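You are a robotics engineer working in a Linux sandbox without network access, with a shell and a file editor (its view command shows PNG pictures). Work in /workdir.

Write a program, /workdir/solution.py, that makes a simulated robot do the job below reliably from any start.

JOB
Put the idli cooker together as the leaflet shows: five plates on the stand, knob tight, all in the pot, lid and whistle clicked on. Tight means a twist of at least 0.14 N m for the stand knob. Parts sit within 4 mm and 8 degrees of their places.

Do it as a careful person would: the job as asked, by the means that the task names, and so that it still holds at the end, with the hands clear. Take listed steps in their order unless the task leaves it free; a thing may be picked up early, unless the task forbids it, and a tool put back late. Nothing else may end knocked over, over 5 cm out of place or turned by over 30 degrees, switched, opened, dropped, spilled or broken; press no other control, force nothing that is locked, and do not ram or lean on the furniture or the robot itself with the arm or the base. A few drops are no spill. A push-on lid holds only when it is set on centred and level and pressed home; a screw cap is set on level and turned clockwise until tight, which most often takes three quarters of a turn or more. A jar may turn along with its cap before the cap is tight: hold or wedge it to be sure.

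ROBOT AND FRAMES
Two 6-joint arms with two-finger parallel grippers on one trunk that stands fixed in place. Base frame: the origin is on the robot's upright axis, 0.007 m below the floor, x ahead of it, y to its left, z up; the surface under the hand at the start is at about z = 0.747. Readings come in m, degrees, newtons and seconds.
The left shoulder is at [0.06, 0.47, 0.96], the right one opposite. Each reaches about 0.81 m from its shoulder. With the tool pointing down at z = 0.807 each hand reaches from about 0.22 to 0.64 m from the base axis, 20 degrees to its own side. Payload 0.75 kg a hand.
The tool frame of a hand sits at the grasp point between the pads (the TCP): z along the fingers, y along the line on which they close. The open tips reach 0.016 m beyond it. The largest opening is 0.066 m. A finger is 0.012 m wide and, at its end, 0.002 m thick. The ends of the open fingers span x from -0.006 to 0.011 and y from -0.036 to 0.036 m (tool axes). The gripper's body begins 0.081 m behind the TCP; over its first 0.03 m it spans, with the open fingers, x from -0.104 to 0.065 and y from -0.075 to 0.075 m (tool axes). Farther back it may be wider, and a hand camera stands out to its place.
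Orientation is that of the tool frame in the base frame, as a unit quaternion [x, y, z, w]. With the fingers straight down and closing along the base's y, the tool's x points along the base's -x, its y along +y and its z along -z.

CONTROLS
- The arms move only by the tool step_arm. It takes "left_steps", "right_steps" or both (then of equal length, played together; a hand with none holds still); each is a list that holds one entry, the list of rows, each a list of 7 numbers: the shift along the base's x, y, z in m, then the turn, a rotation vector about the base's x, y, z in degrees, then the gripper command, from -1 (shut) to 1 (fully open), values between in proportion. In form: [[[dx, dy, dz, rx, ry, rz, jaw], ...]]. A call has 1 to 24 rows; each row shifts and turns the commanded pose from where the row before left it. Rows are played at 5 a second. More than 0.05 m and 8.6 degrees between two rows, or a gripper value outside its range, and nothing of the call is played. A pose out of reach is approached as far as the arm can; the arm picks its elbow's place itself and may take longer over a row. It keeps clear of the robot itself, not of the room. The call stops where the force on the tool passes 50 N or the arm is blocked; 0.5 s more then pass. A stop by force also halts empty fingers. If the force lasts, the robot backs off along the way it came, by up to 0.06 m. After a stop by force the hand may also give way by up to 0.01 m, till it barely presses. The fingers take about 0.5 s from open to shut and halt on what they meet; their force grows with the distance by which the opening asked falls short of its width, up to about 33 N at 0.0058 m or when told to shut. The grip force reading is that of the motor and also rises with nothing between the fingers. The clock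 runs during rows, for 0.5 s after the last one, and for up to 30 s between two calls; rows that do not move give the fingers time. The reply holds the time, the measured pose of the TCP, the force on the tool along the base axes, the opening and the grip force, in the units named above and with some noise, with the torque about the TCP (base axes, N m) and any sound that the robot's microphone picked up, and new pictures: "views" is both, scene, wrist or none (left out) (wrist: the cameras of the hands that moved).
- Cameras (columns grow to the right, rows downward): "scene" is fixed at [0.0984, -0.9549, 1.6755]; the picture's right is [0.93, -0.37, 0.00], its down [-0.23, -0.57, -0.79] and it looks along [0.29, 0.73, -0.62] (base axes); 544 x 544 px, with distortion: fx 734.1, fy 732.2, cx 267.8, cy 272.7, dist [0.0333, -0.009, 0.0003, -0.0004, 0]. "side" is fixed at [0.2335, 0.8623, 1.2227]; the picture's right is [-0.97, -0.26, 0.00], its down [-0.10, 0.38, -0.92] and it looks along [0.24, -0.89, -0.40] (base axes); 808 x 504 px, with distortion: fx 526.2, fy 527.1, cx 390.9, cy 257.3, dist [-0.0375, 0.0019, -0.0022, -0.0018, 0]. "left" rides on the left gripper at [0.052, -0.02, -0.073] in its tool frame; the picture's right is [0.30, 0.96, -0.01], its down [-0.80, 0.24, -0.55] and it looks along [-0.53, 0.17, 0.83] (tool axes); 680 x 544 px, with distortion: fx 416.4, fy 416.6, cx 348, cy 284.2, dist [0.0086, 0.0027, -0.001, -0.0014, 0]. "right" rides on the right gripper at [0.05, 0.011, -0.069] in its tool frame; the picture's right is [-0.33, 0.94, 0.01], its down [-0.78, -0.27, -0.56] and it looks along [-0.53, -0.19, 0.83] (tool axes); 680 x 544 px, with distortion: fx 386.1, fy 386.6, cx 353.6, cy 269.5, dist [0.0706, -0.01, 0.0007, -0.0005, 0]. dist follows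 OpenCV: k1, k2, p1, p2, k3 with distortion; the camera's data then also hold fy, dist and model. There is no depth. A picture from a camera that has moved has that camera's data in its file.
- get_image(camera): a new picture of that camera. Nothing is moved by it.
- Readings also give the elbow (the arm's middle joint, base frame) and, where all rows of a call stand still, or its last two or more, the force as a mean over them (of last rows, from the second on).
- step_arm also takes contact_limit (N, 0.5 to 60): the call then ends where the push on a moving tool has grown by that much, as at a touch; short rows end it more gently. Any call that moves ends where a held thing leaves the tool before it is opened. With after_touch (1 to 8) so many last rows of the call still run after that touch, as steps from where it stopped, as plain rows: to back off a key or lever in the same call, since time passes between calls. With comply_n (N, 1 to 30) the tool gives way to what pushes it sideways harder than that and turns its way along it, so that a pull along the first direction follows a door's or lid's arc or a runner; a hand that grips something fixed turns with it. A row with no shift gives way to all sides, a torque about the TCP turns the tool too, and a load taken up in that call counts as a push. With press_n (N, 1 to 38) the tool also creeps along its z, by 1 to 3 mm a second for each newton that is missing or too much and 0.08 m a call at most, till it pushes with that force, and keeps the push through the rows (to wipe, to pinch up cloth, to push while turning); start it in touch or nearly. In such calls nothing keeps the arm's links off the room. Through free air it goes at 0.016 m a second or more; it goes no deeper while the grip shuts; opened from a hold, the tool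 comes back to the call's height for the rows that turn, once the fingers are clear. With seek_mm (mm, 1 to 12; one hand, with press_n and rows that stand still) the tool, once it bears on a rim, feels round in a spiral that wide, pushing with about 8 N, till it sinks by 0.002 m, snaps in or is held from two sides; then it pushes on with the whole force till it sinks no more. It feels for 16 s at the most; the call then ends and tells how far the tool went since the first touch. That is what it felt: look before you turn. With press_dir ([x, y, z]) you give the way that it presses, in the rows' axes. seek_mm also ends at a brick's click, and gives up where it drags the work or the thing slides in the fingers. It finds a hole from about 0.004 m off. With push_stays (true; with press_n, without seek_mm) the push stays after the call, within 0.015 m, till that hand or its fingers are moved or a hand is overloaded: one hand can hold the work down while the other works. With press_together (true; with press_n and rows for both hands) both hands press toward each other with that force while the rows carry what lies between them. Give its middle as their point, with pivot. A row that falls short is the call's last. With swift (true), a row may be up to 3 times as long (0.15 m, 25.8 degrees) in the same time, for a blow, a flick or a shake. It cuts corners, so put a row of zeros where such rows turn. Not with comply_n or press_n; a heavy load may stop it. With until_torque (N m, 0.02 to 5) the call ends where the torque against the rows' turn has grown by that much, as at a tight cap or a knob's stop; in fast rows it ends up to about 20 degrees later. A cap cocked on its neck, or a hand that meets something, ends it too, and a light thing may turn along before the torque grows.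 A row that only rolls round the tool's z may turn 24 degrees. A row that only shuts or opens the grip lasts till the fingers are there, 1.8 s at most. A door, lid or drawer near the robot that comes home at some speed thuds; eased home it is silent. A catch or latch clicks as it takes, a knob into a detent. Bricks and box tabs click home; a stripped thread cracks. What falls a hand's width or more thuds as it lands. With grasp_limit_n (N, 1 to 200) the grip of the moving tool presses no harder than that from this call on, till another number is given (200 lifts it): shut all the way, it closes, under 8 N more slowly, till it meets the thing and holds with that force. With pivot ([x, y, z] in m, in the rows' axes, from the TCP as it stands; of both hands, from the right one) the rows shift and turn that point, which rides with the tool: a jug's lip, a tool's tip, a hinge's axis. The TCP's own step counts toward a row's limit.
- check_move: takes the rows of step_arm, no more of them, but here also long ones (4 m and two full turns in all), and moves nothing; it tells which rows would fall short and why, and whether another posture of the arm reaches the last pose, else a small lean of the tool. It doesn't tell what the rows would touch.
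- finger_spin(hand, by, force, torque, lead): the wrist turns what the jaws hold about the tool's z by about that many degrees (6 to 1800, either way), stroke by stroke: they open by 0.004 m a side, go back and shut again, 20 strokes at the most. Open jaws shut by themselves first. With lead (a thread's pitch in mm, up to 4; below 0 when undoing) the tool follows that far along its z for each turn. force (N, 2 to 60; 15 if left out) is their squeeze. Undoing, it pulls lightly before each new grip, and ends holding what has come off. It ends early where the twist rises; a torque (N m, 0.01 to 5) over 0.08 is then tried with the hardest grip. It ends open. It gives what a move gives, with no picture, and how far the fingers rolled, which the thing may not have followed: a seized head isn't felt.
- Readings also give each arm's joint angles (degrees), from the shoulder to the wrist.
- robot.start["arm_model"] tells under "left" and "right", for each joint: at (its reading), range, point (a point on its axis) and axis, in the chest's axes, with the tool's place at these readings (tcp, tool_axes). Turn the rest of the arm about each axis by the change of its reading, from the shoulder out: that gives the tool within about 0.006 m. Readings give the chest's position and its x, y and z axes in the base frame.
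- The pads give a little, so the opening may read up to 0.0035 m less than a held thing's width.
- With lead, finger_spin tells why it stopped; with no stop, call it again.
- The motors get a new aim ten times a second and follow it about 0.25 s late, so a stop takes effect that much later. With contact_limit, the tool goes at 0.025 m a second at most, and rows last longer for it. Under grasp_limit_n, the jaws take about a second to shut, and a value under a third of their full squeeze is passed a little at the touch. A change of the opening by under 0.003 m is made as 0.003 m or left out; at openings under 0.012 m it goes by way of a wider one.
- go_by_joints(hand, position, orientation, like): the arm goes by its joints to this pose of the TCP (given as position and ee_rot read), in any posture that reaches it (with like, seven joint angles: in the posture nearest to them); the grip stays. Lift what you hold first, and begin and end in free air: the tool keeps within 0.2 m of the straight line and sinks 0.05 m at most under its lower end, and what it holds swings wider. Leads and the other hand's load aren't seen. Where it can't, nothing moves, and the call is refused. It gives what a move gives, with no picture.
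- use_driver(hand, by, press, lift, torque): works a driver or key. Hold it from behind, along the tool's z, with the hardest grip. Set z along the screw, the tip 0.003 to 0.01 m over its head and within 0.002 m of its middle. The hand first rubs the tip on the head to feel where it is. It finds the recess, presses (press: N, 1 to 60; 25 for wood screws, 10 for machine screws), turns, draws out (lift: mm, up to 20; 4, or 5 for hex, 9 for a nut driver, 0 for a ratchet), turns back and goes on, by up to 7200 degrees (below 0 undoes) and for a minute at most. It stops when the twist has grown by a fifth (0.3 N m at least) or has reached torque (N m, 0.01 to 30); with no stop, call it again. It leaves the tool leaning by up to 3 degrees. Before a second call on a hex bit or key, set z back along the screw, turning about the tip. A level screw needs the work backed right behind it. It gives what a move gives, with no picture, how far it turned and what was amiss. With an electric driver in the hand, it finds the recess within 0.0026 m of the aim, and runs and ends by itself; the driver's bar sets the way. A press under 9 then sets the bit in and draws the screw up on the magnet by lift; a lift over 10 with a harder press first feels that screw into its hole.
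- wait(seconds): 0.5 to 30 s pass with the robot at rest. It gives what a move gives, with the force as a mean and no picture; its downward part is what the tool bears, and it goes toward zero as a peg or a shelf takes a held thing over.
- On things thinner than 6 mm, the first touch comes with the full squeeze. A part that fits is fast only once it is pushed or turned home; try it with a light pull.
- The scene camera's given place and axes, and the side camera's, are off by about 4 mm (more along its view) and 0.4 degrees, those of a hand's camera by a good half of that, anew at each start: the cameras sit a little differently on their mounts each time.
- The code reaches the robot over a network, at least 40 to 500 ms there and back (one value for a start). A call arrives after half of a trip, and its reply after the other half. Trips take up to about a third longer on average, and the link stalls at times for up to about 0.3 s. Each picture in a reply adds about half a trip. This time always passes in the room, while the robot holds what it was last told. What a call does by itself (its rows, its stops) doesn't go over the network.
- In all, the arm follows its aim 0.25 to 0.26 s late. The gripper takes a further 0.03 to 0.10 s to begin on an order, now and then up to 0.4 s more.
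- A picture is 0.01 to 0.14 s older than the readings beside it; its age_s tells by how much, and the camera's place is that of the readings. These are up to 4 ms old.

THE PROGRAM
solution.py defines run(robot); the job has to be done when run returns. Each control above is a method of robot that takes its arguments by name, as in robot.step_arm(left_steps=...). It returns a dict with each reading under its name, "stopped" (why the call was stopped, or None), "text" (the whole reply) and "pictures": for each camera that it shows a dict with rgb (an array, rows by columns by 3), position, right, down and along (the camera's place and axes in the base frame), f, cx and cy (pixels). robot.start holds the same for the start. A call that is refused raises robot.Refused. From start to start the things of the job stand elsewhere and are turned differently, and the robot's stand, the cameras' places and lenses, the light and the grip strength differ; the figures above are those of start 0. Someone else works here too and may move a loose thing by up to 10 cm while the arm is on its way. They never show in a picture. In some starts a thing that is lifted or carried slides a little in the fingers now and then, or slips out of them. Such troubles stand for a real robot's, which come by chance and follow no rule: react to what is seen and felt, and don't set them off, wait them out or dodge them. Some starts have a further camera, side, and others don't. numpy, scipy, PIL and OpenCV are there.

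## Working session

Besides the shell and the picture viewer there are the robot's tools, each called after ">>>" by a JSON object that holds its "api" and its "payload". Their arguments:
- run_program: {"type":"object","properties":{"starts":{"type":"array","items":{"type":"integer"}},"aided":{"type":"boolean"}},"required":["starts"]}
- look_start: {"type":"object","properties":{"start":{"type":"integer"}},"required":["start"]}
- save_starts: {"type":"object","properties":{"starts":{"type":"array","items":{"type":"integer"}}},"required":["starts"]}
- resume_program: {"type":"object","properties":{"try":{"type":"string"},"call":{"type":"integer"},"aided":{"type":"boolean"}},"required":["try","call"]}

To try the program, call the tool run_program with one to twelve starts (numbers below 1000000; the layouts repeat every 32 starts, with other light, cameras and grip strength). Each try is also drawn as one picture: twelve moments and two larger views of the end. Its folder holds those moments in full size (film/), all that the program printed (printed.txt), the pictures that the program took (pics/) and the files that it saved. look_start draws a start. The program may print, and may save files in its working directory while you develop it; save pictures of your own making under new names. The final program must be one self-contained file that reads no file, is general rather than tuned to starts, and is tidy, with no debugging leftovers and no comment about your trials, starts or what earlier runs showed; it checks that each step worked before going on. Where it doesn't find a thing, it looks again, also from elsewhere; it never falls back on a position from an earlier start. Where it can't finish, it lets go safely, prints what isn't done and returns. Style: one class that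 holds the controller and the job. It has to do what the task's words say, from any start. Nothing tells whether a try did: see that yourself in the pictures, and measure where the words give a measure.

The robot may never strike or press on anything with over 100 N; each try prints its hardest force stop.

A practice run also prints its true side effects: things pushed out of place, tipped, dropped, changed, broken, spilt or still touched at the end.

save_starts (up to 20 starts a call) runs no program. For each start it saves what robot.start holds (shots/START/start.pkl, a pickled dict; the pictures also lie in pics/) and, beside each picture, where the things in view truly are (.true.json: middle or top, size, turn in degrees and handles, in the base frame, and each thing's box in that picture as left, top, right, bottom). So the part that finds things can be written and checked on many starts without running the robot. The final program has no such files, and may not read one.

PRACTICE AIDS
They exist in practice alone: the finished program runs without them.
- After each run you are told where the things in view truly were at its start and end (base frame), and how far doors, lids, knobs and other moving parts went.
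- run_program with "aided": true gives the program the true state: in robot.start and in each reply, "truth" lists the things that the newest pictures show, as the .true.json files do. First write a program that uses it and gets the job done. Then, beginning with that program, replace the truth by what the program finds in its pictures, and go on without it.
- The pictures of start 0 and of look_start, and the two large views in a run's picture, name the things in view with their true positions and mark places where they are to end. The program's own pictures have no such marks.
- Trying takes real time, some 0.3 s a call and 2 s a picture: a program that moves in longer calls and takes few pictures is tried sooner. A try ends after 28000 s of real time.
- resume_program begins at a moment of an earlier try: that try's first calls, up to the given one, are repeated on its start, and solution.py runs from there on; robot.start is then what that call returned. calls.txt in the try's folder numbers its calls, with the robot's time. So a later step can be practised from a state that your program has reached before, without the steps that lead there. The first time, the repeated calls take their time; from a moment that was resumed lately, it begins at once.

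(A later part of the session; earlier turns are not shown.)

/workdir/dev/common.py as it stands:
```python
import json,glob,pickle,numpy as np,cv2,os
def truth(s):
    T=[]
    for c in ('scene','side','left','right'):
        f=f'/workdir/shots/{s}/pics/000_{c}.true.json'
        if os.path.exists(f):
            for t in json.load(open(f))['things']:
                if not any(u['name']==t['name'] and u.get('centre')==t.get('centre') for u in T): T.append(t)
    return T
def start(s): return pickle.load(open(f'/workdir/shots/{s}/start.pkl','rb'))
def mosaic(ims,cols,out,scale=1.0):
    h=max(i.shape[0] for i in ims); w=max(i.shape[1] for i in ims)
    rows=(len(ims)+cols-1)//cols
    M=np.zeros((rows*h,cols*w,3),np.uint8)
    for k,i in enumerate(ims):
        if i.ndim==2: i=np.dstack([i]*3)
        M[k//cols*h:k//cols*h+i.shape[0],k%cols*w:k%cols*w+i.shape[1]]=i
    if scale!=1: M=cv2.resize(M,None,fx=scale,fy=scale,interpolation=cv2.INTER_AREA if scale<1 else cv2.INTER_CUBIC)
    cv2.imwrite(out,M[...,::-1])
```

View /workdir/dev/m0.png

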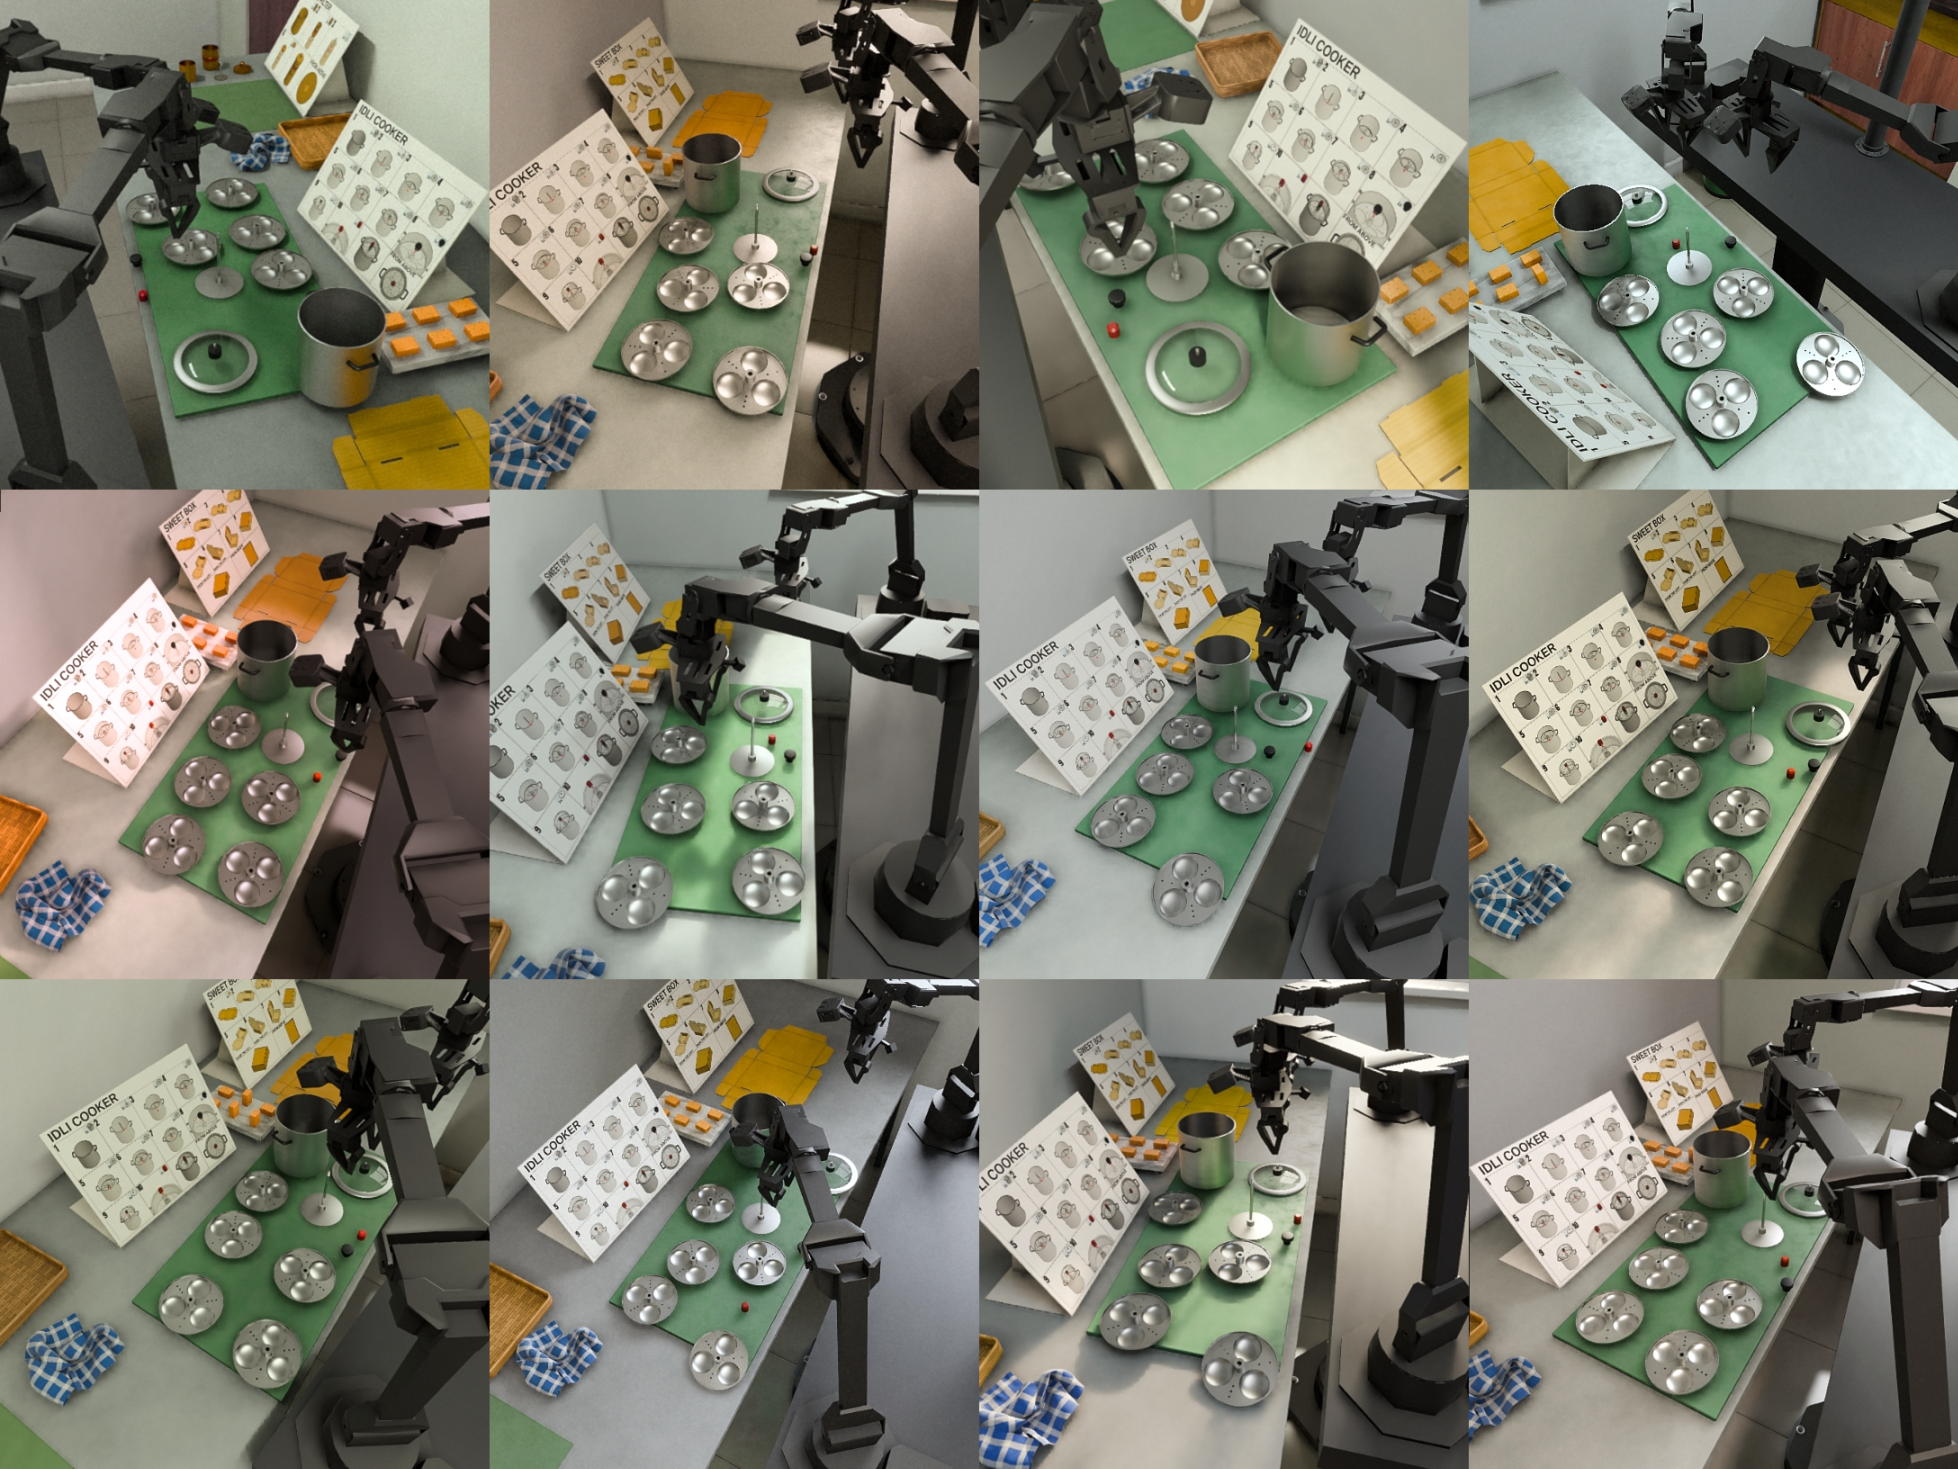

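```bash
cd /workdir/dev; python3 -c "
from common import *
for s in range(40):
    for t in truth(s):
        if 'leaflet' in t['name']: print(s,t)
from scipy.spatial.transform import Rotation as Ro
for s in range(12):
    d=start(s)
    for h in ('left','right'):
        R=Ro.from_quat(d[h+'_ee_rot']).as_matrix(); p=d['pictures'][h]
        print(s,h,np.round(R.T@(p['position']-d[h+'_position']),4),np.round(R.T@p['right'],2),np.round(R.T@p['along'],2),p['f'],p['rgb'].shape)
    print('   side',d['pictures']['side']['position'],d['pictures']['side']['f'],d['pictures']['side']['rgb'].shape)
mosaic([start(s)['pictures'][h]['rgb'] for s in range(1,7) for h in ('left','right')],4,'m0.png',0.7)
"
cat > /workdir/solution.py <<'E'
import numpy as np, pickle
from scipy.spatial.transform import Rotation as Ro
DOWN=np.diag([-1.,1,-1])
def Rz(a): return Ro.from_euler('z',a,degrees=True).as_matrix()
def Ry(a): return Ro.from_euler('y',a,degrees=True).as_matrix()
class C:
    def __init__(s,r):
        s.r=r; s.last=r.start; s.jaw={'left':1,'right':1}
        s.cmd={h:s.pose(h) for h in s.jaw}
    def pose(s,h): return np.array(s.last[h+'_position']),Ro.from_quat(s.last[h+'_ee_rot']).as_matrix()
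    def go(s,h,p,R,views=None,**k):
        p=np.array(p,float)
        p0,R0=s.cmd[h]
        d=p-p0; w=Ro.from_matrix(R@R0.T).as_rotvec(degrees=True)
        n=int(max(np.linalg.norm(d)/0.03,np.linalg.norm(w)/7))+1
        rows=[[*(d/n),*(w/n),s.jaw[h]]]*n+[[0]*6+[s.jaw[h]]]*2
        rows=[[float(x) for x in r] for r in rows]
        while rows:
            kw={h+'_steps':[rows[:24]]}; rows=rows[24:]
            if views and not rows: kw['views']=views
            s.last=s.r.step_arm(**kw,**k)
        s.cmd[h]=(p,R)
        q,Q=s.pose(h)
        print(h,'t',s.last['time'],'err',np.round((q-p)*1000,1),np.round(Ro.from_matrix(Q@R.T).as_rotvec(degrees=True),1),s.last[h+'_ft_force'],s.last['stopped'],s.last[h+'_joint angles'])
def run(robot):
    c=C(robot)
    p,R=c.pose('left')
    for i in range(3): c.go('left',p,R)
    print(c.last['text'])
    c.go('left',[0.55,0.08,1.03],Ry(-25)@DOWN,'wrist')
    print(c.last['text']); print(c.last.keys()); print(c.last.get('truth'))
    c.go('left',[0.66,0.12,0.98],Ry(-25)@DOWN,'wrist')
    c.go('left',[0.66,-0.03,0.98],Ry(-25)@DOWN,'wrist')
    c.go('left',[0.62,-0.03,0.90],Ry(-25)@DOWN,'wrist')
    c.go('left',[0.62,0.12,0.88],Ry(-25)@DOWN,'wrist')
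    c.go('left',[0.582,0.157,0.85],DOWN,'wrist')
    c.go('left',[0.582,0.157,0.82],DOWN,'wrist')
    c.go('left',[0.582,0.157,0.96],DOWN)
    c.go('left',[0.444,0.034,0.94],DOWN,'wrist')
    c.go('left',[0.444,0.034,0.90],DOWN,'wrist')
    c.go('left',[0.444,0.034,0.96],DOWN)
    c.go('left',[0.302,0.172,0.90],DOWN)
    c.go('left',[0.302,0.172,0.80],DOWN,'wrist')
    c.go('left',[0.286,0.058,0.83],DOWN)
    c.go('left',[0.286,0.058,0.795],DOWN,'wrist')
    c.go('left',[0.33,0.13,0.82],Ry(-40)@DOWN,'wrist')
    c.go('left',[0.3,0.3,1.0],DOWN)
    c.go('right',[0.361,-0.171,0.92],DOWN,'wrist')
    c.go('right',[0.361,-0.171,0.83],DOWN,'both')
    c.go('right',[0.361,-0.171,1.02],DOWN)
    c.go('right',[0.547,-0.282,1.02],DOWN,'wrist')
    c.jaw['right']=-1
    c.go('right',[0.547,-0.282,0.96],DOWN,'both')
    print(c.last['text'])
E
```

```text
5 {'name': 'idli cooker leaflet', 'centre': [0.758, 0.267, 0.877], 'size': [0.42, 0.193, 0.265], 'yaw': -90.0, 'tilt': 0, 'foot_top_z': [0.745, 1.01], 'box': [-2, 146, 177, 418]}
37 {'name': 'idli cooker leaflet', 'centre': [0.758, 0.267, 0.877], 'size': [0.42, 0.193, 0.265], 'yaw': -90.0, 'tilt': 0, 'foot_top_z': [0.745, 1.01], 'box': [293, 59, 503, 275]}
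0 left [ 0.0529 -0.0204 -0.0739] [ 0.29  0.96 -0.01] [-0.53  0.17  0.83] 416.4 (544, 680, 3)
0 right [ 0.0492  0.0104 -0.0693] [-0.33  0.94  0.01] [-0.53 -0.2   0.83] 386.1 (544, 680, 3)
   side [0.2335 0.8623 1.2227] 526.2 (504, 808, 3)
1 left [ 0.0517 -0.0161 -0.0722] [ 0.18  0.98 -0.05] [-0.54  0.14  0.83] 325.4 (544, 680, 3)
1 right [ 0.0459  0.0115 -0.0715] [-0.32  0.94 -0.06] [-0.58 -0.14  0.8 ] 333.6 (544, 680, 3)
   side [0.086 1.672 1.399] 672.6 (504, 808, 3)
2 left [ 0.0534 -0.0112 -0.0729] [0.26 0.96 0.1 ] [-0.63  0.1   0.77] 358.0 (544, 680, 3)
2 right [ 0.0499  0.0097 -0.0721] [-0.28  0.96 -0.07] [-0.65 -0.14  0.75] 384.3 (544, 680, 3)
   side [0.6091 1.2741 1.2777] 672.6 (504, 808, 3)
3 left [ 0.0524 -0.0193 -0.071 ] [0.31 0.95 0.01] [-0.54  0.17  0.83] 363.3 (544, 680, 3)
3 right [ 0.0546  0.0138 -0.0746] [-0.18  0.98  0.08] [-0.56 -0.17  0.81] 385.3 (544, 680, 3)
   side [ 0.2464 -0.8065  1.3484] 634.3 (504, 808, 3)
4 left [ 0.047  -0.0163 -0.0722] [0.25 0.96 0.06] [-0.59  0.1   0.8 ] 428.0 (544, 680, 3)
4 right [ 0.0449  0.0158 -0.0722] [-0.28  0.95 -0.09] [-0.56 -0.09  0.82] 398.6 (544, 680, 3)
   side [0.2284 0.8461 1.1045] 588.8 (504, 808, 3)
5 left [ 0.0458 -0.0078 -0.0706] [0.29 0.96 0.01] [-0.54  0.15  0.83] 316.3 (544, 680, 3)
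5 right [ 0.0479  0.0117 -0.0696] [-0.27  0.96  0.02] [-0.52 -0.17  0.83] 370.6 (544, 680, 3)
   side [ 0.1964 -0.6157  1.2283] 660.1 (504, 808, 3)
6 left [ 0.0495 -0.0076 -0.0732] [0.3  0.95 0.05] [-0.56  0.13  0.82] 380.3 (544, 680, 3)
6 right [ 0.0455  0.0112 -0.0693] [-0.21  0.98 -0.02] [-0.54 -0.1   0.84] 353.2 (544, 680, 3)
   side [ 0.2418 -0.6361  1.2889] 601.2 (504, 808, 3)
7 left [ 0.0557 -0.0097 -0.0716] [0.32 0.95 0.02] [-0.6   0.19  0.78] 388.2 (544, 680, 3)
7 right [ 0.0451  0.0119 -0.0731] [-0.24  0.97  0.05] [-0.62 -0.19  0.76] 334.0 (544, 680, 3)
   side [0.5513 0.9957 1.2532] 513.2 (504, 808, 3)
8 left [ 0.0478 -0.008  -0.0729] [0.25 0.97 0.07] [-0.53  0.07  0.84] 370.6 (544, 680, 3)
8 right [ 0.0451  0.0097 -0.0711] [-0.18  0.98  0.03] [-0.61 -0.13  0.78] 348.6 (544, 680, 3)
   side [0.0711 1.2815 1.3715] 686.2 (504, 808, 3)
9 left [ 0.0535 -0.009  -0.0761] [0.21 0.98 0.02] [-0.58  0.11  0.81] 348.7 (544, 680, 3)
9 right [ 0.0529  0.0082 -0.0748] [-0.24  0.97  0.03] [-0.58 -0.16  0.8 ] 365.3 (544, 680, 3)
   side [0.0627 1.2502 1.1856] 659.4 (504, 808, 3)
10 left [ 0.0467 -0.0155 -0.0731] [ 0.19  0.98 -0.01] [-0.62  0.13  0.77] 326.2 (544, 680, 3)
10 right [ 0.0521  0.0163 -0.0724] [-0.28  0.96  0.03] [-0.54 -0.18  0.82] 404.5 (544, 680, 3)
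   side [-0.2118 -0.4532  1.2282] 666.0 (504, 808, 3)
11 left [ 0.0519 -0.0115 -0.0751] [ 0.21  0.98 -0.04] [-0.54  0.15  0.83] 400.1 (544, 680, 3)
11 right [ 0.0464  0.0133 -0.0723] [-0.23  0.97 -0.04] [-0.63 -0.12  0.76] 398.1 (544, 680, 3)
   side [ 0.1867 -0.8423  1.1932] 614.1 (504, 808, 3)
```

View /workdir/dev/m0.png

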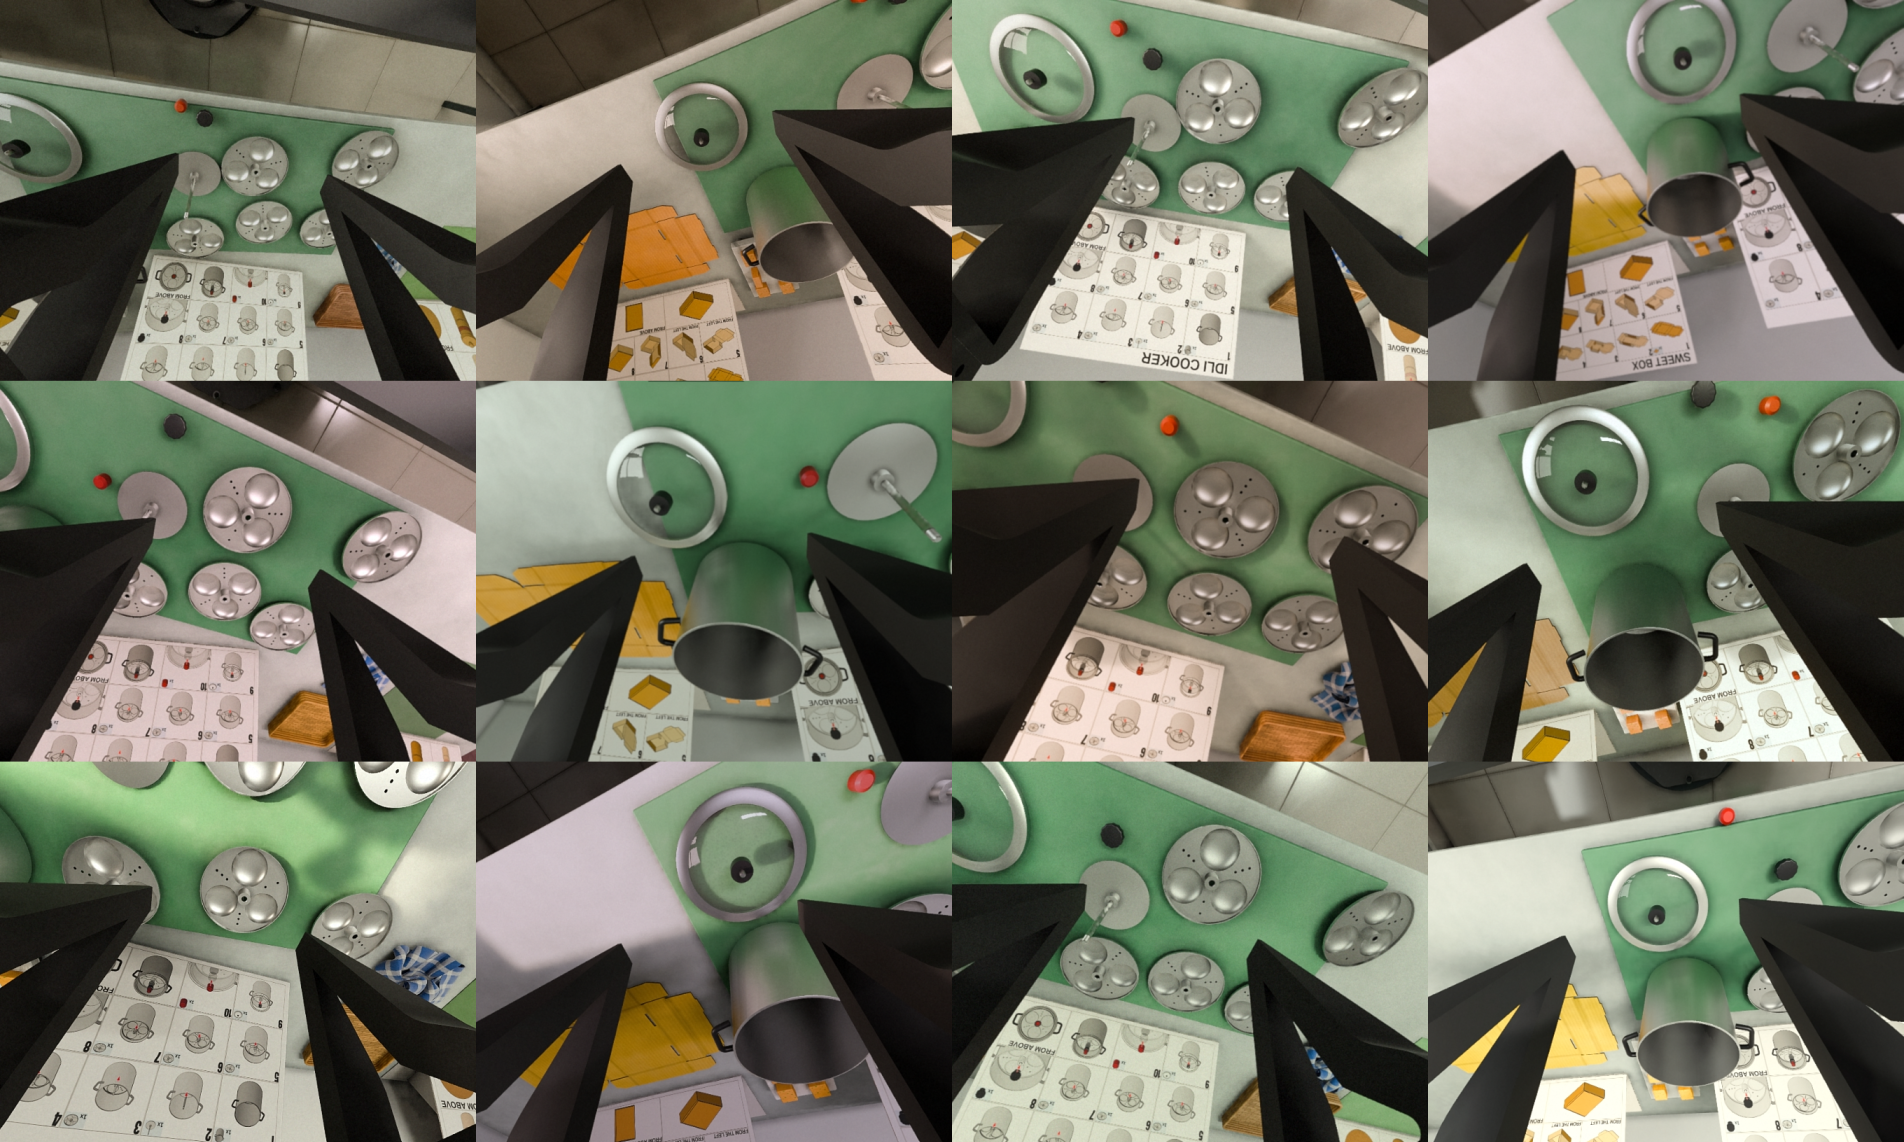

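>>> {"api": "run_program", "payload": {"starts": [0], "aided": true}}

```text
start 0: the program ran to its end; ended at 45 s after 25 calls; force stops 0; side effects: none; picture: runs/003_start0/film.png
truly, at the start (base frame, m): idli pot middle [0.547, -0.282, 0.834], turned 88.0 degrees; idli stand middle [0.444, 0.034, 0.825], turned 45.0 degrees; idli plate middle [0.426, 0.161, 0.774], turned 85.0 degrees; idli plate middle [0.387, 0.337, 0.774], turned 7.0 degrees; idli plate middle [0.582, 0.157, 0.774], turned -161.0 degrees; idli plate middle [0.586, 0.33, 0.774], turned 87.0 degrees; idli plate middle [0.578, 0.014, 0.774], turned 89.0 degrees; stand knob middle [0.302, 0.172, 0.758], turned -81.0 degrees; idli pot lid middle [0.361, -0.171, 0.783], turned -74.0 degrees; whistle middle [0.286, 0.058, 0.758], turned 129.0 degrees; green board middle [0.473, 0.052, 0.753], turned -97.0 degrees
truly, at the end (base frame, m): idli pot middle [0.547, -0.282, 0.834], turned 88.0 degrees; idli stand middle [0.444, 0.034, 0.825], turned 45.0 degrees; idli plate middle [0.426, 0.161, 0.774], turned 85.0 degrees; idli plate middle [0.387, 0.337, 0.774], turned 7.0 degrees; idli plate middle [0.582, 0.157, 0.774], turned -161.0 degrees; idli plate middle [0.586, 0.33, 0.774], turned 87.0 degrees; idli plate middle [0.578, 0.014, 0.774], turned 89.0 degrees; stand knob middle [0.302, 0.172, 0.758], turned -81.0 degrees; idli pot lid middle [0.361, -0.171, 0.783], turned -74.0 degrees; whistle middle [0.286, 0.058, 0.758], turned 129.0 degrees; mango sweet middle [0.683, -0.29, 0.792], turned -97.0 degrees; mango sweet middle [0.695, -0.227, 0.792], turned 85.0 degrees; yellow sweet box inner wall middle [0.614, -0.388, 0.749], turned to 0.0 degrees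 (shut 90.0, open 0.0); yellow sweet box wall top middle [0.611, -0.414, 0.749], turned to -0.0 degrees (shut 90.0, open 0.0); yellow sweet box right front ear middle [0.495, -0.423, 0.749], turned to -0.0 degrees (shut 90.0, open 0.0); yellow sweet box front wall middle [0.608, -0.439, 0.749], turned to -0.0 degrees (shut 90.0, open 0.0)
truly, parts that move: yellow sweet box right front ear turns from 90 (shut) to 0 (open) degrees: -0 at the start, -0 to -0 on the way, -0 at the end; yellow sweet box inner wall turns from 90 (shut) to 0 (open) degrees: 0 at the start, 0 to 0 on the way, 0 at the end; yellow sweet box wall top turns from 90 (shut) to 0 (open) degrees: -0 at the start, -0 to -0 on the way, -0 at the end; yellow sweet box front wall turns from 90 (shut) to 0 (open) degrees: -0 at the start, -0 to -0 on the way, -0 at the end
 err [-132.   112.    40.1] [0.5 3.6 0.1] [12.7, -14.8, 4.0] None [50.9, 13.0, 0.0, 88.4, 2.6, 81.3, 50.5]
left t 20.3 err [-132.4  112.9   52.3] [-0.9  2.5  0.2] [4.0, -3.4, 6.2] None [50.9, 13.0, 0.0, 93.9, 2.6, 74.1, 50.3]
left t 21.7 err [-133.7  113.2   34.6] [ 0.8  4.  -0.1] [-1.9, 1.1, -9.2] None [50.9, 12.5, 0.0, 86.3, 2.6, 84.4, 50.4]
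left t 24.1 err [-132.1  112.2   50.3] [-0.1  3.   0. ] [7.7, -10.1, 3.8] None [57.0, -22.2, 0.0, 133.8, 2.8, 69.9, 56.0]
left t 25.9 err [-132.1  111.9   55.4] [-1.4  2.3  0.2] [2.4, -3.0, 8.0] None [57.0, -10.6, 0.0, 145.3, 3.7, 45.5, 54.6]
left t 27.7 err [-135.4  117.2   51.4] [-0.7  2.6  0.1] [-3.2, 13.3, -2.0] None [71.1, 1.4, 0.0, 124.8, 3.4, 53.9, 69.2]
left t 28.7 err [-133.   112.6   60. ] [-1.1  2.3  0.2] [2.2, -4.0, 6.6] None [71.1, 5.3, 0.0, 126.1, 3.5, 48.3, 69.0]
left t 30.9 err [-134.2  112.1   53.8] [-0.   2.9 -0.9] [2.7, -13.2, -7.0] None [86.1, -4.6, 0.0, 144.9, -51.8, 49.8, 123.5]
left t 33.7 err [-134.2  112.1   54. ] [-0.8  3.   0.1] [-0.8, -1.5, -11.2] None [25.3, -44.8, 0.0, 127.4, 2.0, 99.7, 25.7]
right t 36.1 err [-0.8 -1.3  5.5] [ 0.3 -0.2  0.1] [1.6, 3.3, 5.6] None [44.7, 16.2, 0.0, 94.5, 0.1, 68.9, 44.5]
right t 37.9 err [-1.5 -2.7  5.9] [ 0.5 -0.6  0. ] [3.7, 2.4, 5.7] None [44.7, 23.7, 0.0, 102.1, -0.1, 53.5, 44.7]
right t 40.4 err [ -1.1  -0.6 -14.3] [-1.3  1.3  0. ] [-1.8, -0.7, -9.5] None [44.9, 14.1, 0.0, 81.8, 0.0, 85.8, 44.8]
right t 43.0 err [-1.9 -1.7 -0.7] [ 0.3  0.1 -0.3] [-27.2, -10.7, -11.3] None [20.9, 35.9, 0.0, 44.3, 0.3, 99.9, 21.2]
right t 44.6 err [-1.6 -1.6 -9.4] [ 0.1  1.3 -0.3] [18.0, 7.7, 5.1] None [20.8, 36.1, 0.0, 57.2, 0.5, 87.9, 21.1]
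time: 44.6
left_position: [0.1658, 0.4121, 1.0541]
left_ee_rot: [-0.001, 1.0, -0.007, -0.026]
left_ft_force: [-1.4, -1.2, -10.4]
left_mean force: [-1.45, -1.59, -10.17]
left_torque: [-0.12, -0.44, 0.05]
left_width: 0.066
left_gripper_force: 0.0
left_joint angles: [25.3, -44.8, 0.0, 127.4, 2.0, 99.8, 25.7]
left_elbow: [-0.0933, 0.542, 1.2151]
right_position: [0.5454, -0.2836, 0.9506]
right_ee_rot: [0.003, 1.0, 0.001, -0.011]
right_ft_force: [18.0, 7.7, 5.1]
right_mean force: [17.53, 6.69, 4.7]
right_torque: [-0.1, 0.35, -0.04]
right_width: 0.0
right_gripper_force: 26.4
right_joint angles: [20.8, 36.1, 0.0, 57.2, 0.5, 87.9, 21.1]
right_elbow: [0.27, -0.3899, 1.1669]
right joints allow a turn about the tool's z of: [150.0, -190.0]
chest position: [-0.0002, -0.0, 0.9599]
chest axes: [[1.0, 0.0, 0.0], [0.0, 1.0, 0.0], [0.0, 0.0, 1.0]]
```

```bash
cd /workdir/runs/003_start0; ls . pics; cat calls.txt | cut -c1-200 | head -12; cut -c1-600 printed.txt | head -75
```

```text
.:
calls.txt
film
film.png
pics
printed.txt
solution.py

pics:
000_left.json
000_left.png
000_right.json
000_right.png
000_scene.json
000_scene.png
000_side.json
000_side.png
004_left.json
004_left.png
006_left.json
006_left.png
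007_left.json
007_left.png
008_left.json
008_left.png
009_left.json
009_left.png
011_left.json
011_left.png
012_left.json
012_left.png
015_left.json
015_left.png
016_left.json
016_left.png
020_left.json
020_left.png
023_left.json
023_left.png
024_left.json
024_left.png
027_right.json
027_right.png
028_right.json
028_right.png
028_scene.json
028_scene.png
030_right.json
030_right.png
032_right.json
032_right.png
032_scene.json
032_scene.png
1 1.2 s step_arm
2 2.4 s step_arm
3 3.5 s step_arm
4 5.6 s step_arm
5 6.4 s step_arm
6 7.2 s step_arm
7 9.0 s step_arm
8 11.2 s step_arm
9 13.0 s step_arm
10 14.4 s step_arm
11 16.5 s step_arm
12 18.9 s step_arm
left t 1.2 err [-0.5 -0.3  0. ] [-0.1  0.2  0. ] [-0.9, 1.1, -0.5] None [54.2, 28.4, 0.0, 56.7, 0.2, 95.9, 54.2]
left t 2.4 err [-0.5 -0.3  0. ] [-0.1  0.2  0. ] [-0.5, 0.8, -1.0] None [54.2, 28.4, 0.0, 56.7, 0.2, 95.9, 54.2]
left t 3.5 err [-0.5 -0.3  0. ] [-0.1  0.2  0. ] [-1.1, 0.8, -1.2] None [54.2, 28.4, 0.0, 56.7, 0.2, 95.9, 54.2]
time: 3.5
left_position: [0.3463, 0.0715, 1.0212]
left_ee_rot: [0.0, 1.0, 0.006, -0.006]
left_ft_force: [-1.1, 0.8, -1.2]
left_mean force: [-0.95, 0.52, -0.51]
left_torque: [0.03, -0.11, 0.02]
left_width: 0.066
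left_gripper_force: 0.1
left_joint angles: [54.2, 28.4, 0.0, 56.7, 0.2, 95.9, 54.2]
left_elbow: [0.1739, 0.312, 1.195]
right_position: [0.299, -0.1902, 1.1181]
right_ee_rot: [-0.001, 1.0, -0.005, -0.003]
right_ft_force: [1.9, 1.5, 2.2]
right_mean force: [1.82, 1.96, 3.01]
right_torque: [-0.11, 0.2, -0.02]
right_width: 0.066
right_gripper_force: 0.1
right_joint angles: [49.5, 3.3, 0.0, 74.8, 0.0, 102.6, 49.4]
right_elbow: [0.1099, -0.4121, 1.2559]
left joints allow a turn about the tool's z of: [230.0, -120.0]
chest position: [-0.0002, -0.0, 0.9599]
chest axes: [[1.0, 0.0, 0.0], [0.0, 1.0, 0.0], [0.0, 0.0, 1.0]]
left t 5.6 err [-30.8  -1.   -2.5] [-0.1  3.8 -0.7] [-12.4, 12.5, -4.6] None [45.2, 51.1, 0.0, 17.0, -14.7, 96.2, 40.9]
time: 5.6
left_position: [0.5192, 0.079, 1.0275]
left_ee_rot: [0.006, 0.983, -0.002, 0.184]
left_ft_force: [-12.4, 12.5, -4.6]
left_torque: [-0.37, -0.17, -0.13]
left_width: 0.066
left_gripper_force: 0.0
left_joint angles: [45.2, 51.1, 0.0, 17.0, -14.7, 96.2, 40.9]
left_elbow: [0.2512, 0.278, 1.1021]
left hand out of reach, approached as far as the arm can: row 7 (row 7: the arm is stretched; short by 0.028 m and 3.0 degrees)
right_position: [0.299, -0.1902, 1.1181]
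right_ee_rot: [-0.001, 1.0, -0.005, -0.003]
right_ft_force: [2.4, 2.0, 3.4]
right_torque: [-0.1, 0.19, 0.02]
right_width: 0.066
right_gripper_force: 0.0
right_joint angles: [49.5, 3.3, 0.0, 74.8, 0.0, 102.6, 49.4]
right_elbow: [0.11, -0.4111, 1.2559]
left joints allow a turn about the tool's z of: [210.0, -130.0]
chest position: [-0.0002, -0.0, 0.9599]
chest axes: [[1.0, 0.0, 0.0], [0.0, 1.0, 0.0], [0.0, 0.0, 1.0]]
dict_keys(['stopped', 'text', 'time', 'left_position', 'left_ee_rot', 'left_ft_force', 'left_torque', 'left_width', 'left_gripper_force', 'left_joint angles', 'left_elbow', 'left hand out of reach, approached as far as the arm can', 'right_position', 'right_ee_rot', 'right_ft_force', 'right_torque', 'right_width', 'right_gripper_force', 'right_joint angles', 'right_elbow', "left joints allow a turn about the tool's z of", 'chest position', 'chest axes', 'truth', 'pictures'])
[{'name': 'idli pot', 'centre': [0.547, -0.282, 0.834], 'size': [0.197, 0.145, 0.151], 'yaw': 88.0, 'tilt': 0, 'foot_top_z': [0.758, 0.909]}, {'name': 'idli stand', 'centre': [0.444, 0.034, 0.825], 'size': [0.101, 0.101, 0.133], 'yaw': 45.0, 'tilt': 0, 'foot_top_z': [0.758, 0.891]}, {'name': 'idli plate', 'centre': [0.426, 0.161, 0.774], 'size': [0.129, 0.129, 0.03], 'yaw': 85.0, 'tilt': 0, 'foot_top_z': [0.758, 0.789]}, {'name': 'idli plate', 'centre': [0.387, 0.337, 0.774], 'size': [0.129, 0.129, 0.03], 'yaw': 7.0, 'tilt': 0, 'foot_top_z': [0.758, 0.789]}, {'name': 'idli plate', 'centre': [0
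left t 6.4 err [-133.7  -36.4   45.9] [-0.1  3.4 -0.6] [-8.1, 8.8, -0.9] None [44.4, 52.3, 0.0, 15.1, -14.7, 96.5, 40.1]
left t 7.2 err [-133.8  113.3   45. ] [-0.1  3.4 -0.6] [-8.6, 9.1, -0.8] None [44.4, 52.4, 0.0, 15.0, -14.7, 96.5, 40.1]
left t 9.0 err [-134.8  113.7   27.2] [ 1.2  4.7 -0.4] [20.2, -20.3, 1.5] None [47.5, 37.8, 0.0, 61.0, -16.5, 68.7, 51.1]
left t 11.2 err [-134.3  112.4   35. ] [ 0.3  4.6 -0.5] [15.6, -10.5, -1.1] None [33.8, 19.1, 0.0, 94.8, -14.9, 50.0, 41.1]
left t 13.0 err [-136.5  112.9   49. ] [-0.8  3.1  0.1] [-16.7, 7.6, -2.7] None [26.5, 21.8, 0.0, 91.3, 2.2, 69.3, 25.7]
left t 14.4 err [-133.8  111.7   53.7] [-1.   2.6  0.1] [4.0, -2.0, 6.3] None [26.5, 24.0, 0.0, 93.0, 2.3, 64.8, 25.5]
left t 16.5 err [-134.4  110.9   33.1] [-0.1  4.9  0. ] [-3.0, 1.8, -9.8] None [26.5, 19.0, 0.0, 77.1, 2.3, 88.3, 26.3]
left t 18.9 err [-132.   112.    40.1] [0.5 3.6 0.1] [12.7, -14.8, 4.0] None [50.9, 13.0, 0.0, 88.4, 2.6, 81.3, 50.5]
left t 20.3 err [-132.4  112.9   52.3] [-0.9  2.5  0.2] [4.0, -3.4, 6.2] None [50.9, 13.0, 0.0, 93.9, 2.6, 74.1, 50.3]
left t 21.7 err [-133.7  113.2   34.6] [ 0.8  4.  -0.1] [-1.9, 1.1, -9.2] None [50.9, 12.5, 0.0, 86.3, 2.6, 84.4, 50.4]
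left t 24.1 err [-132.1  112.2   50.3] [-0.1  3.   0. ] [7.7, -10.1, 3.8] None [57.0, -22.2, 0.0, 133.8, 2.8, 69.9, 56.0]
left t 25.9 err [-132.1  111.9   55.4] [-1.4  2.3  0.2] [2.4, -3.0, 8.0] None [57.0, -10.6, 0.0, 145.3, 3.7, 45.5, 54.6]
left t 27.7 err [-135.4  117.2   51.4] [-0.7  2.6  0.1] [-3.2, 13.3, -2.0] None [71.1, 1.4, 0.0, 124.8, 3.4, 53.9, 69.2]
left t 28.7 err [-133.   112.6   60. ] [-1.1  2.3  0.2] [2.2, -4.0, 6.6] None [71.1, 5.3, 0.0, 126.1, 3.5, 48.3, 69.0]
left t 30.9 err [-134.2  112.1   53.8] [-0.   2.9 -0.9] [2.7, -13.2, -7.0] None [86.1, -4.6, 0.0, 144.9, -51.8, 49.8, 123.5]
left t 33.7 err [-134.2  112.1   54. ] [-0.8  3.   0.1] [-0.8, -1.5, -11.2] None [25.3, -44.8, 0.0, 127.4, 2.0, 99.7, 25.7]
right t 36.1 err [-0.8 -1.3  5.5] [ 0.3 -0.2  0.1] [1.6, 3.3, 5.6] None [44.7, 16.2, 0.0, 94.5, 0.1, 68.9, 44.5]
right t 37.9 err [-1.5 -2.7  5.9] [ 0.5 -0.6  0. ] [3.7, 2.4, 5.7] None [44.7, 23.7, 0.0, 102.1, -0.1, 53.5, 44.7]
right t 40.4 err [ -1.1  -0.6 -14.3] [-1.3  1.3  0. ] [-1.8, -0.7, -9.5] None [44.9, 14.1, 0.0, 81.8, 0.0, 85.8, 44.8]
right t 43.0 err [-1.9 -1.7 -0.7] [ 0.3  0.1 -0.3] [-27.2, -10.7, -11.3] None [20.9, 35.9, 0.0, 44.3, 0.3, 99.9, 21.2]
right t 44.6 err [-1.6 -1.6 -9.4] [ 0.1  1.3 -0.3] [18.0, 7.7, 5.1] None [20.8, 36.1, 0.0, 57.2, 0.5, 87.9, 21.1]
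time: 44.6
left_position: [0.1658, 0.4121, 1.0541]
left_ee_rot: [-0.001, 1.0, -0.007, -0.026]
left_ft_force: [-1.4, -1.2, -10.4]
left_mean force: [-1.45, -1.59, -10.17]
```

```bash
cd /workdir/dev; df -h . | tail -1; cat > core0.py <<'E'
import numpy as np, pickle, cv2
from scipy.spatial.transform import Rotation as Ro
DOWN=np.diag([-1.,1,-1])
def rot(v): return cv2.Rodrigues(np.asarray(v,float))[0]
def rotvec(R): return Ro.from_matrix(R).as_rotvec()
def Rz(a): return rot([0,0,np.radians(a)])
def Ry(a): return rot([0,np.radians(a),0])
def Rx(a): return rot([np.radians(a),0,0])
J=[0,1,3,4,5,6]
class Arm:
    def __init__(s,start,h):
        m=start['arm_model'][h]; C=np.array(start['chest axes']).T; c=np.array(start['chest position'])
        s.h=h
        s.at=np.radians(m['at'])[J]; s.rng=np.radians(m['range'])[J]
        s.pt=np.array(m['point'])[J]@C.T+c; s.ax=np.array(m['axis'])[J]@C.T
        s.ax/=np.linalg.norm(s.ax,axis=1)[:,None]
        s.p=C@m['tcp']+c; s.R=Ro.from_matrix(C@np.array(m['tool_axes']).T).as_matrix()
        s.sh=s.pt[1]
    def fk(s,q,full=False):
        R=np.eye(3); t=np.zeros(3); P=[];A=[]
        for i in range(6):
            p=R@s.pt[i]+t; a=R@s.ax[i]; P.append(p);A.append(a)
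            Q=rot(a*(q[i]-s.at[i])); R=Q@R; t=Q@(t-p)+p
        p=R@s.p+t
        if full: return p,R@s.R,np.array(P),np.array(A)
        return p,R@s.R
    def jac(s,q):
        p,R,P,A=s.fk(q,True)
        return p,R,np.vstack([np.cross(A,p-P).T,A.T])
    def ik(s,p,R,q):
        q=np.array(q,float)
        for i in range(60):
            a,B,Jm=s.jac(q)
            e=np.r_[p-a,rotvec(R@B.T)]
            if np.abs(e).max()<1e-7: break
            d=np.linalg.solve(Jm.T@Jm+1e-6*np.eye(6),Jm.T@e)
            q+=d*min(1,0.3/np.abs(d).max())
            q[2]=max(q[2],np.radians(14))
        ok=np.abs(e).max()<1e-5 and np.all(q>s.rng[:,0]+0.03) and np.all(q<s.rng[:,1]-0.03) and q[2]>np.radians(20)
        return q,ok
    def az(s,p): return np.degrees(np.arctan2(p[1]-s.sh[1],p[0]-s.sh[0]))
class C:
    def __init__(s,r):
        s.r=r; s.last=r.start; s.jaw={'left':1,'right':1}
        s.arm={h:Arm(r.start,h) for h in s.jaw}
        s.cmd={h:s.pose(h) for h in s.jaw}
        s.log=[]; s.rec('start',{},r.start)
    def rec(s,name,kw,rep):
        d=dict(rep); d['pictures']={k:{a:(b if a!='rgb' else None) for a,b in v.items()} for k,v in rep.get('pictures',{}).items()}
        s.log.append(dict(name=name,kw=kw,rep=d,cmd=dict(s.cmd)))
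    def save(s): pickle.dump(s.log,open('log.pkl','wb'))
    def call(s,name,**kw):
        rep=getattr(s.r,name)(**kw); s.rec(name,kw,rep)
        if 'left_position' in rep: s.last=rep
        for k in rep:
            if 'reach' in k or 'sound' in k: print('   !!',k,rep[k])
        return rep
    def pose(s,h): return np.array(s.last[h+'_position']),Ro.from_quat(s.last[h+'_ee_rot']).as_matrix()
    def q(s,h): return np.radians(s.last[h+'_joint angles'])[J]
    def ori(s,h,p,tilt,roll=0,daz=0): return Rz(s.arm[h].az(p)+daz)@Ry(-tilt)@DOWN@Rz(roll)
    def go(s,h,p,R,views=None,step=0.03,**k):
        p=np.array(p,float)
        p0,R0=s.cmd[h]
        d=p-p0; w=np.degrees(rotvec(R@R0.T))
        n=int(max(np.linalg.norm(d)/step,np.linalg.norm(w)/7))+1
        q=s.q(h)
        for i in range(1,n+1):
            q,ok=s.arm[h].ik(p0+d*i/n,rot(np.radians(w)*i/n)@R0,q)
            if not ok: print('UNREACHABLE',h,p,i,n,np.degrees(q).round()); return False
        rows=[[*(d/n),*(w/n),s.jaw[h]]]*n+[[0]*6+[s.jaw[h]]]*2
        rows=[[float(x) for x in r] for r in rows]
        s.cmd[h]=(p,R)
        while rows:
            kw={h+'_steps':[rows[:24]]}; rows=rows[24:]
            if views and not rows: kw['views']=views
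            s.call('step_arm',**kw,**k)
        a,Q=s.pose(h)
        print(len(s.log)-1,h,'t',s.last['time'],'err',np.round((a-p)*1000,1),np.round(np.degrees(rotvec(Q@R.T)),1),s.last[h+'_ft_force'],s.last['stopped'],np.degrees(s.q(h)).round(1),np.degrees(s.q(h)-q).round(2),'fk',((s.arm[h].fk(s.q(h))[0]-a)*1000).round(1))
        return True
    def got(s,h,p,tilt,roll=0,views=None,daz=0,**k): return s.go(h,p,s.ori(h,p,tilt,roll,daz),views,**k)
def run(robot):
    c=C(robot)
    try: main(c)
    finally: c.save()
E
cat > e1.py <<'E'
def main(c):
    L,R='left','right'; W='wrist'
    c.got(R,[0.3,-0.4,1.05],0)
    c.go(L,[0.50,0.15,1.03],Ry(-30)@DOWN)
    c.go(L,[0.60,0.15,0.99],Ry(-35)@DOWN,W)
    c.go(L,[0.66,0.17,0.97],Rz(-10)@Ry(-40)@DOWN,W)
    c.go(L,[0.64,0.06,0.96],Rz(-25)@Ry(-50)@DOWN,W)
    c.go(L,[0.61,0.0,0.92],Rz(-30)@Ry(-50)@DOWN,W)
    c.go(L,[0.61,0.02,0.87],Rz(-30)@Ry(-42)@DOWN,W)
    c.go(L,[0.63,0.10,0.87],Rz(-20)@Ry(-35)@DOWN,W)
    c.go(L,[0.65,0.18,0.88],Ry(-30)@DOWN,W)
    c.got(L,[0.426,0.161,0.88],0,0)
    c.got(L,[0.426,0.161,0.82],0,0,W)
    c.got(L,[0.426,0.161,0.795],0,0,W)
    c.got(L,[0.426,0.161,0.795],35,0,W)
    c.got(L,[0.426,0.161,0.95],0,0)
    c.got(L,[0.444,0.034,0.95],15,0,W)
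    c.got(L,[0.444,0.034,0.90],15,0,W)
    c.got(L,[0.444,0.034,0.885],50,0,W)
    c.got(L,[0.444,0.034,0.82],40,0,W)
    c.got(L,[0.444,0.034,0.95],40,0)
    c.got(L,[0.302,0.172,0.90],0)
    c.got(L,[0.302,0.172,0.785],0,0,W)
    c.got(L,[0.302,0.172,0.785],30,0,W)
    c.got(L,[0.302,0.172,0.84],0,0)
    c.got(L,[0.286,0.058,0.84],0,0)
    c.got(L,[0.286,0.058,0.78],0,0,W)
    c.got(L,[0.286,0.058,0.785],25,0,W)
    c.got(L,[0.286,0.058,0.9],0,0)
    c.got(L,[0.35,0.3,1.0],0)
    c.got(R,[0.361,-0.171,0.92],0,0,W)
    c.got(R,[0.361,-0.171,0.82],0,0,W)
    c.got(R,[0.361,-0.171,0.81],45,0,'both')
    c.got(R,[0.361,-0.171,1.02],0)
    c.got(R,[0.547,-0.282,1.02],10,0,W)
    c.got(R,[0.547,-0.282,1.02],20,90)
    c.got(R,[0.547,-0.282,1.02],20,160,W)
    c.jaw['right']=-1
    c.got(R,[0.547,-0.282,1.02],20,160,'both')
    print(c.last['text'])
    print(c.call('get_image',camera='side')['text'])
E
cat core0.py e1.py > ../solution.py
```

```text
/dev/vda        252G  1.7G   80G   2% /
```

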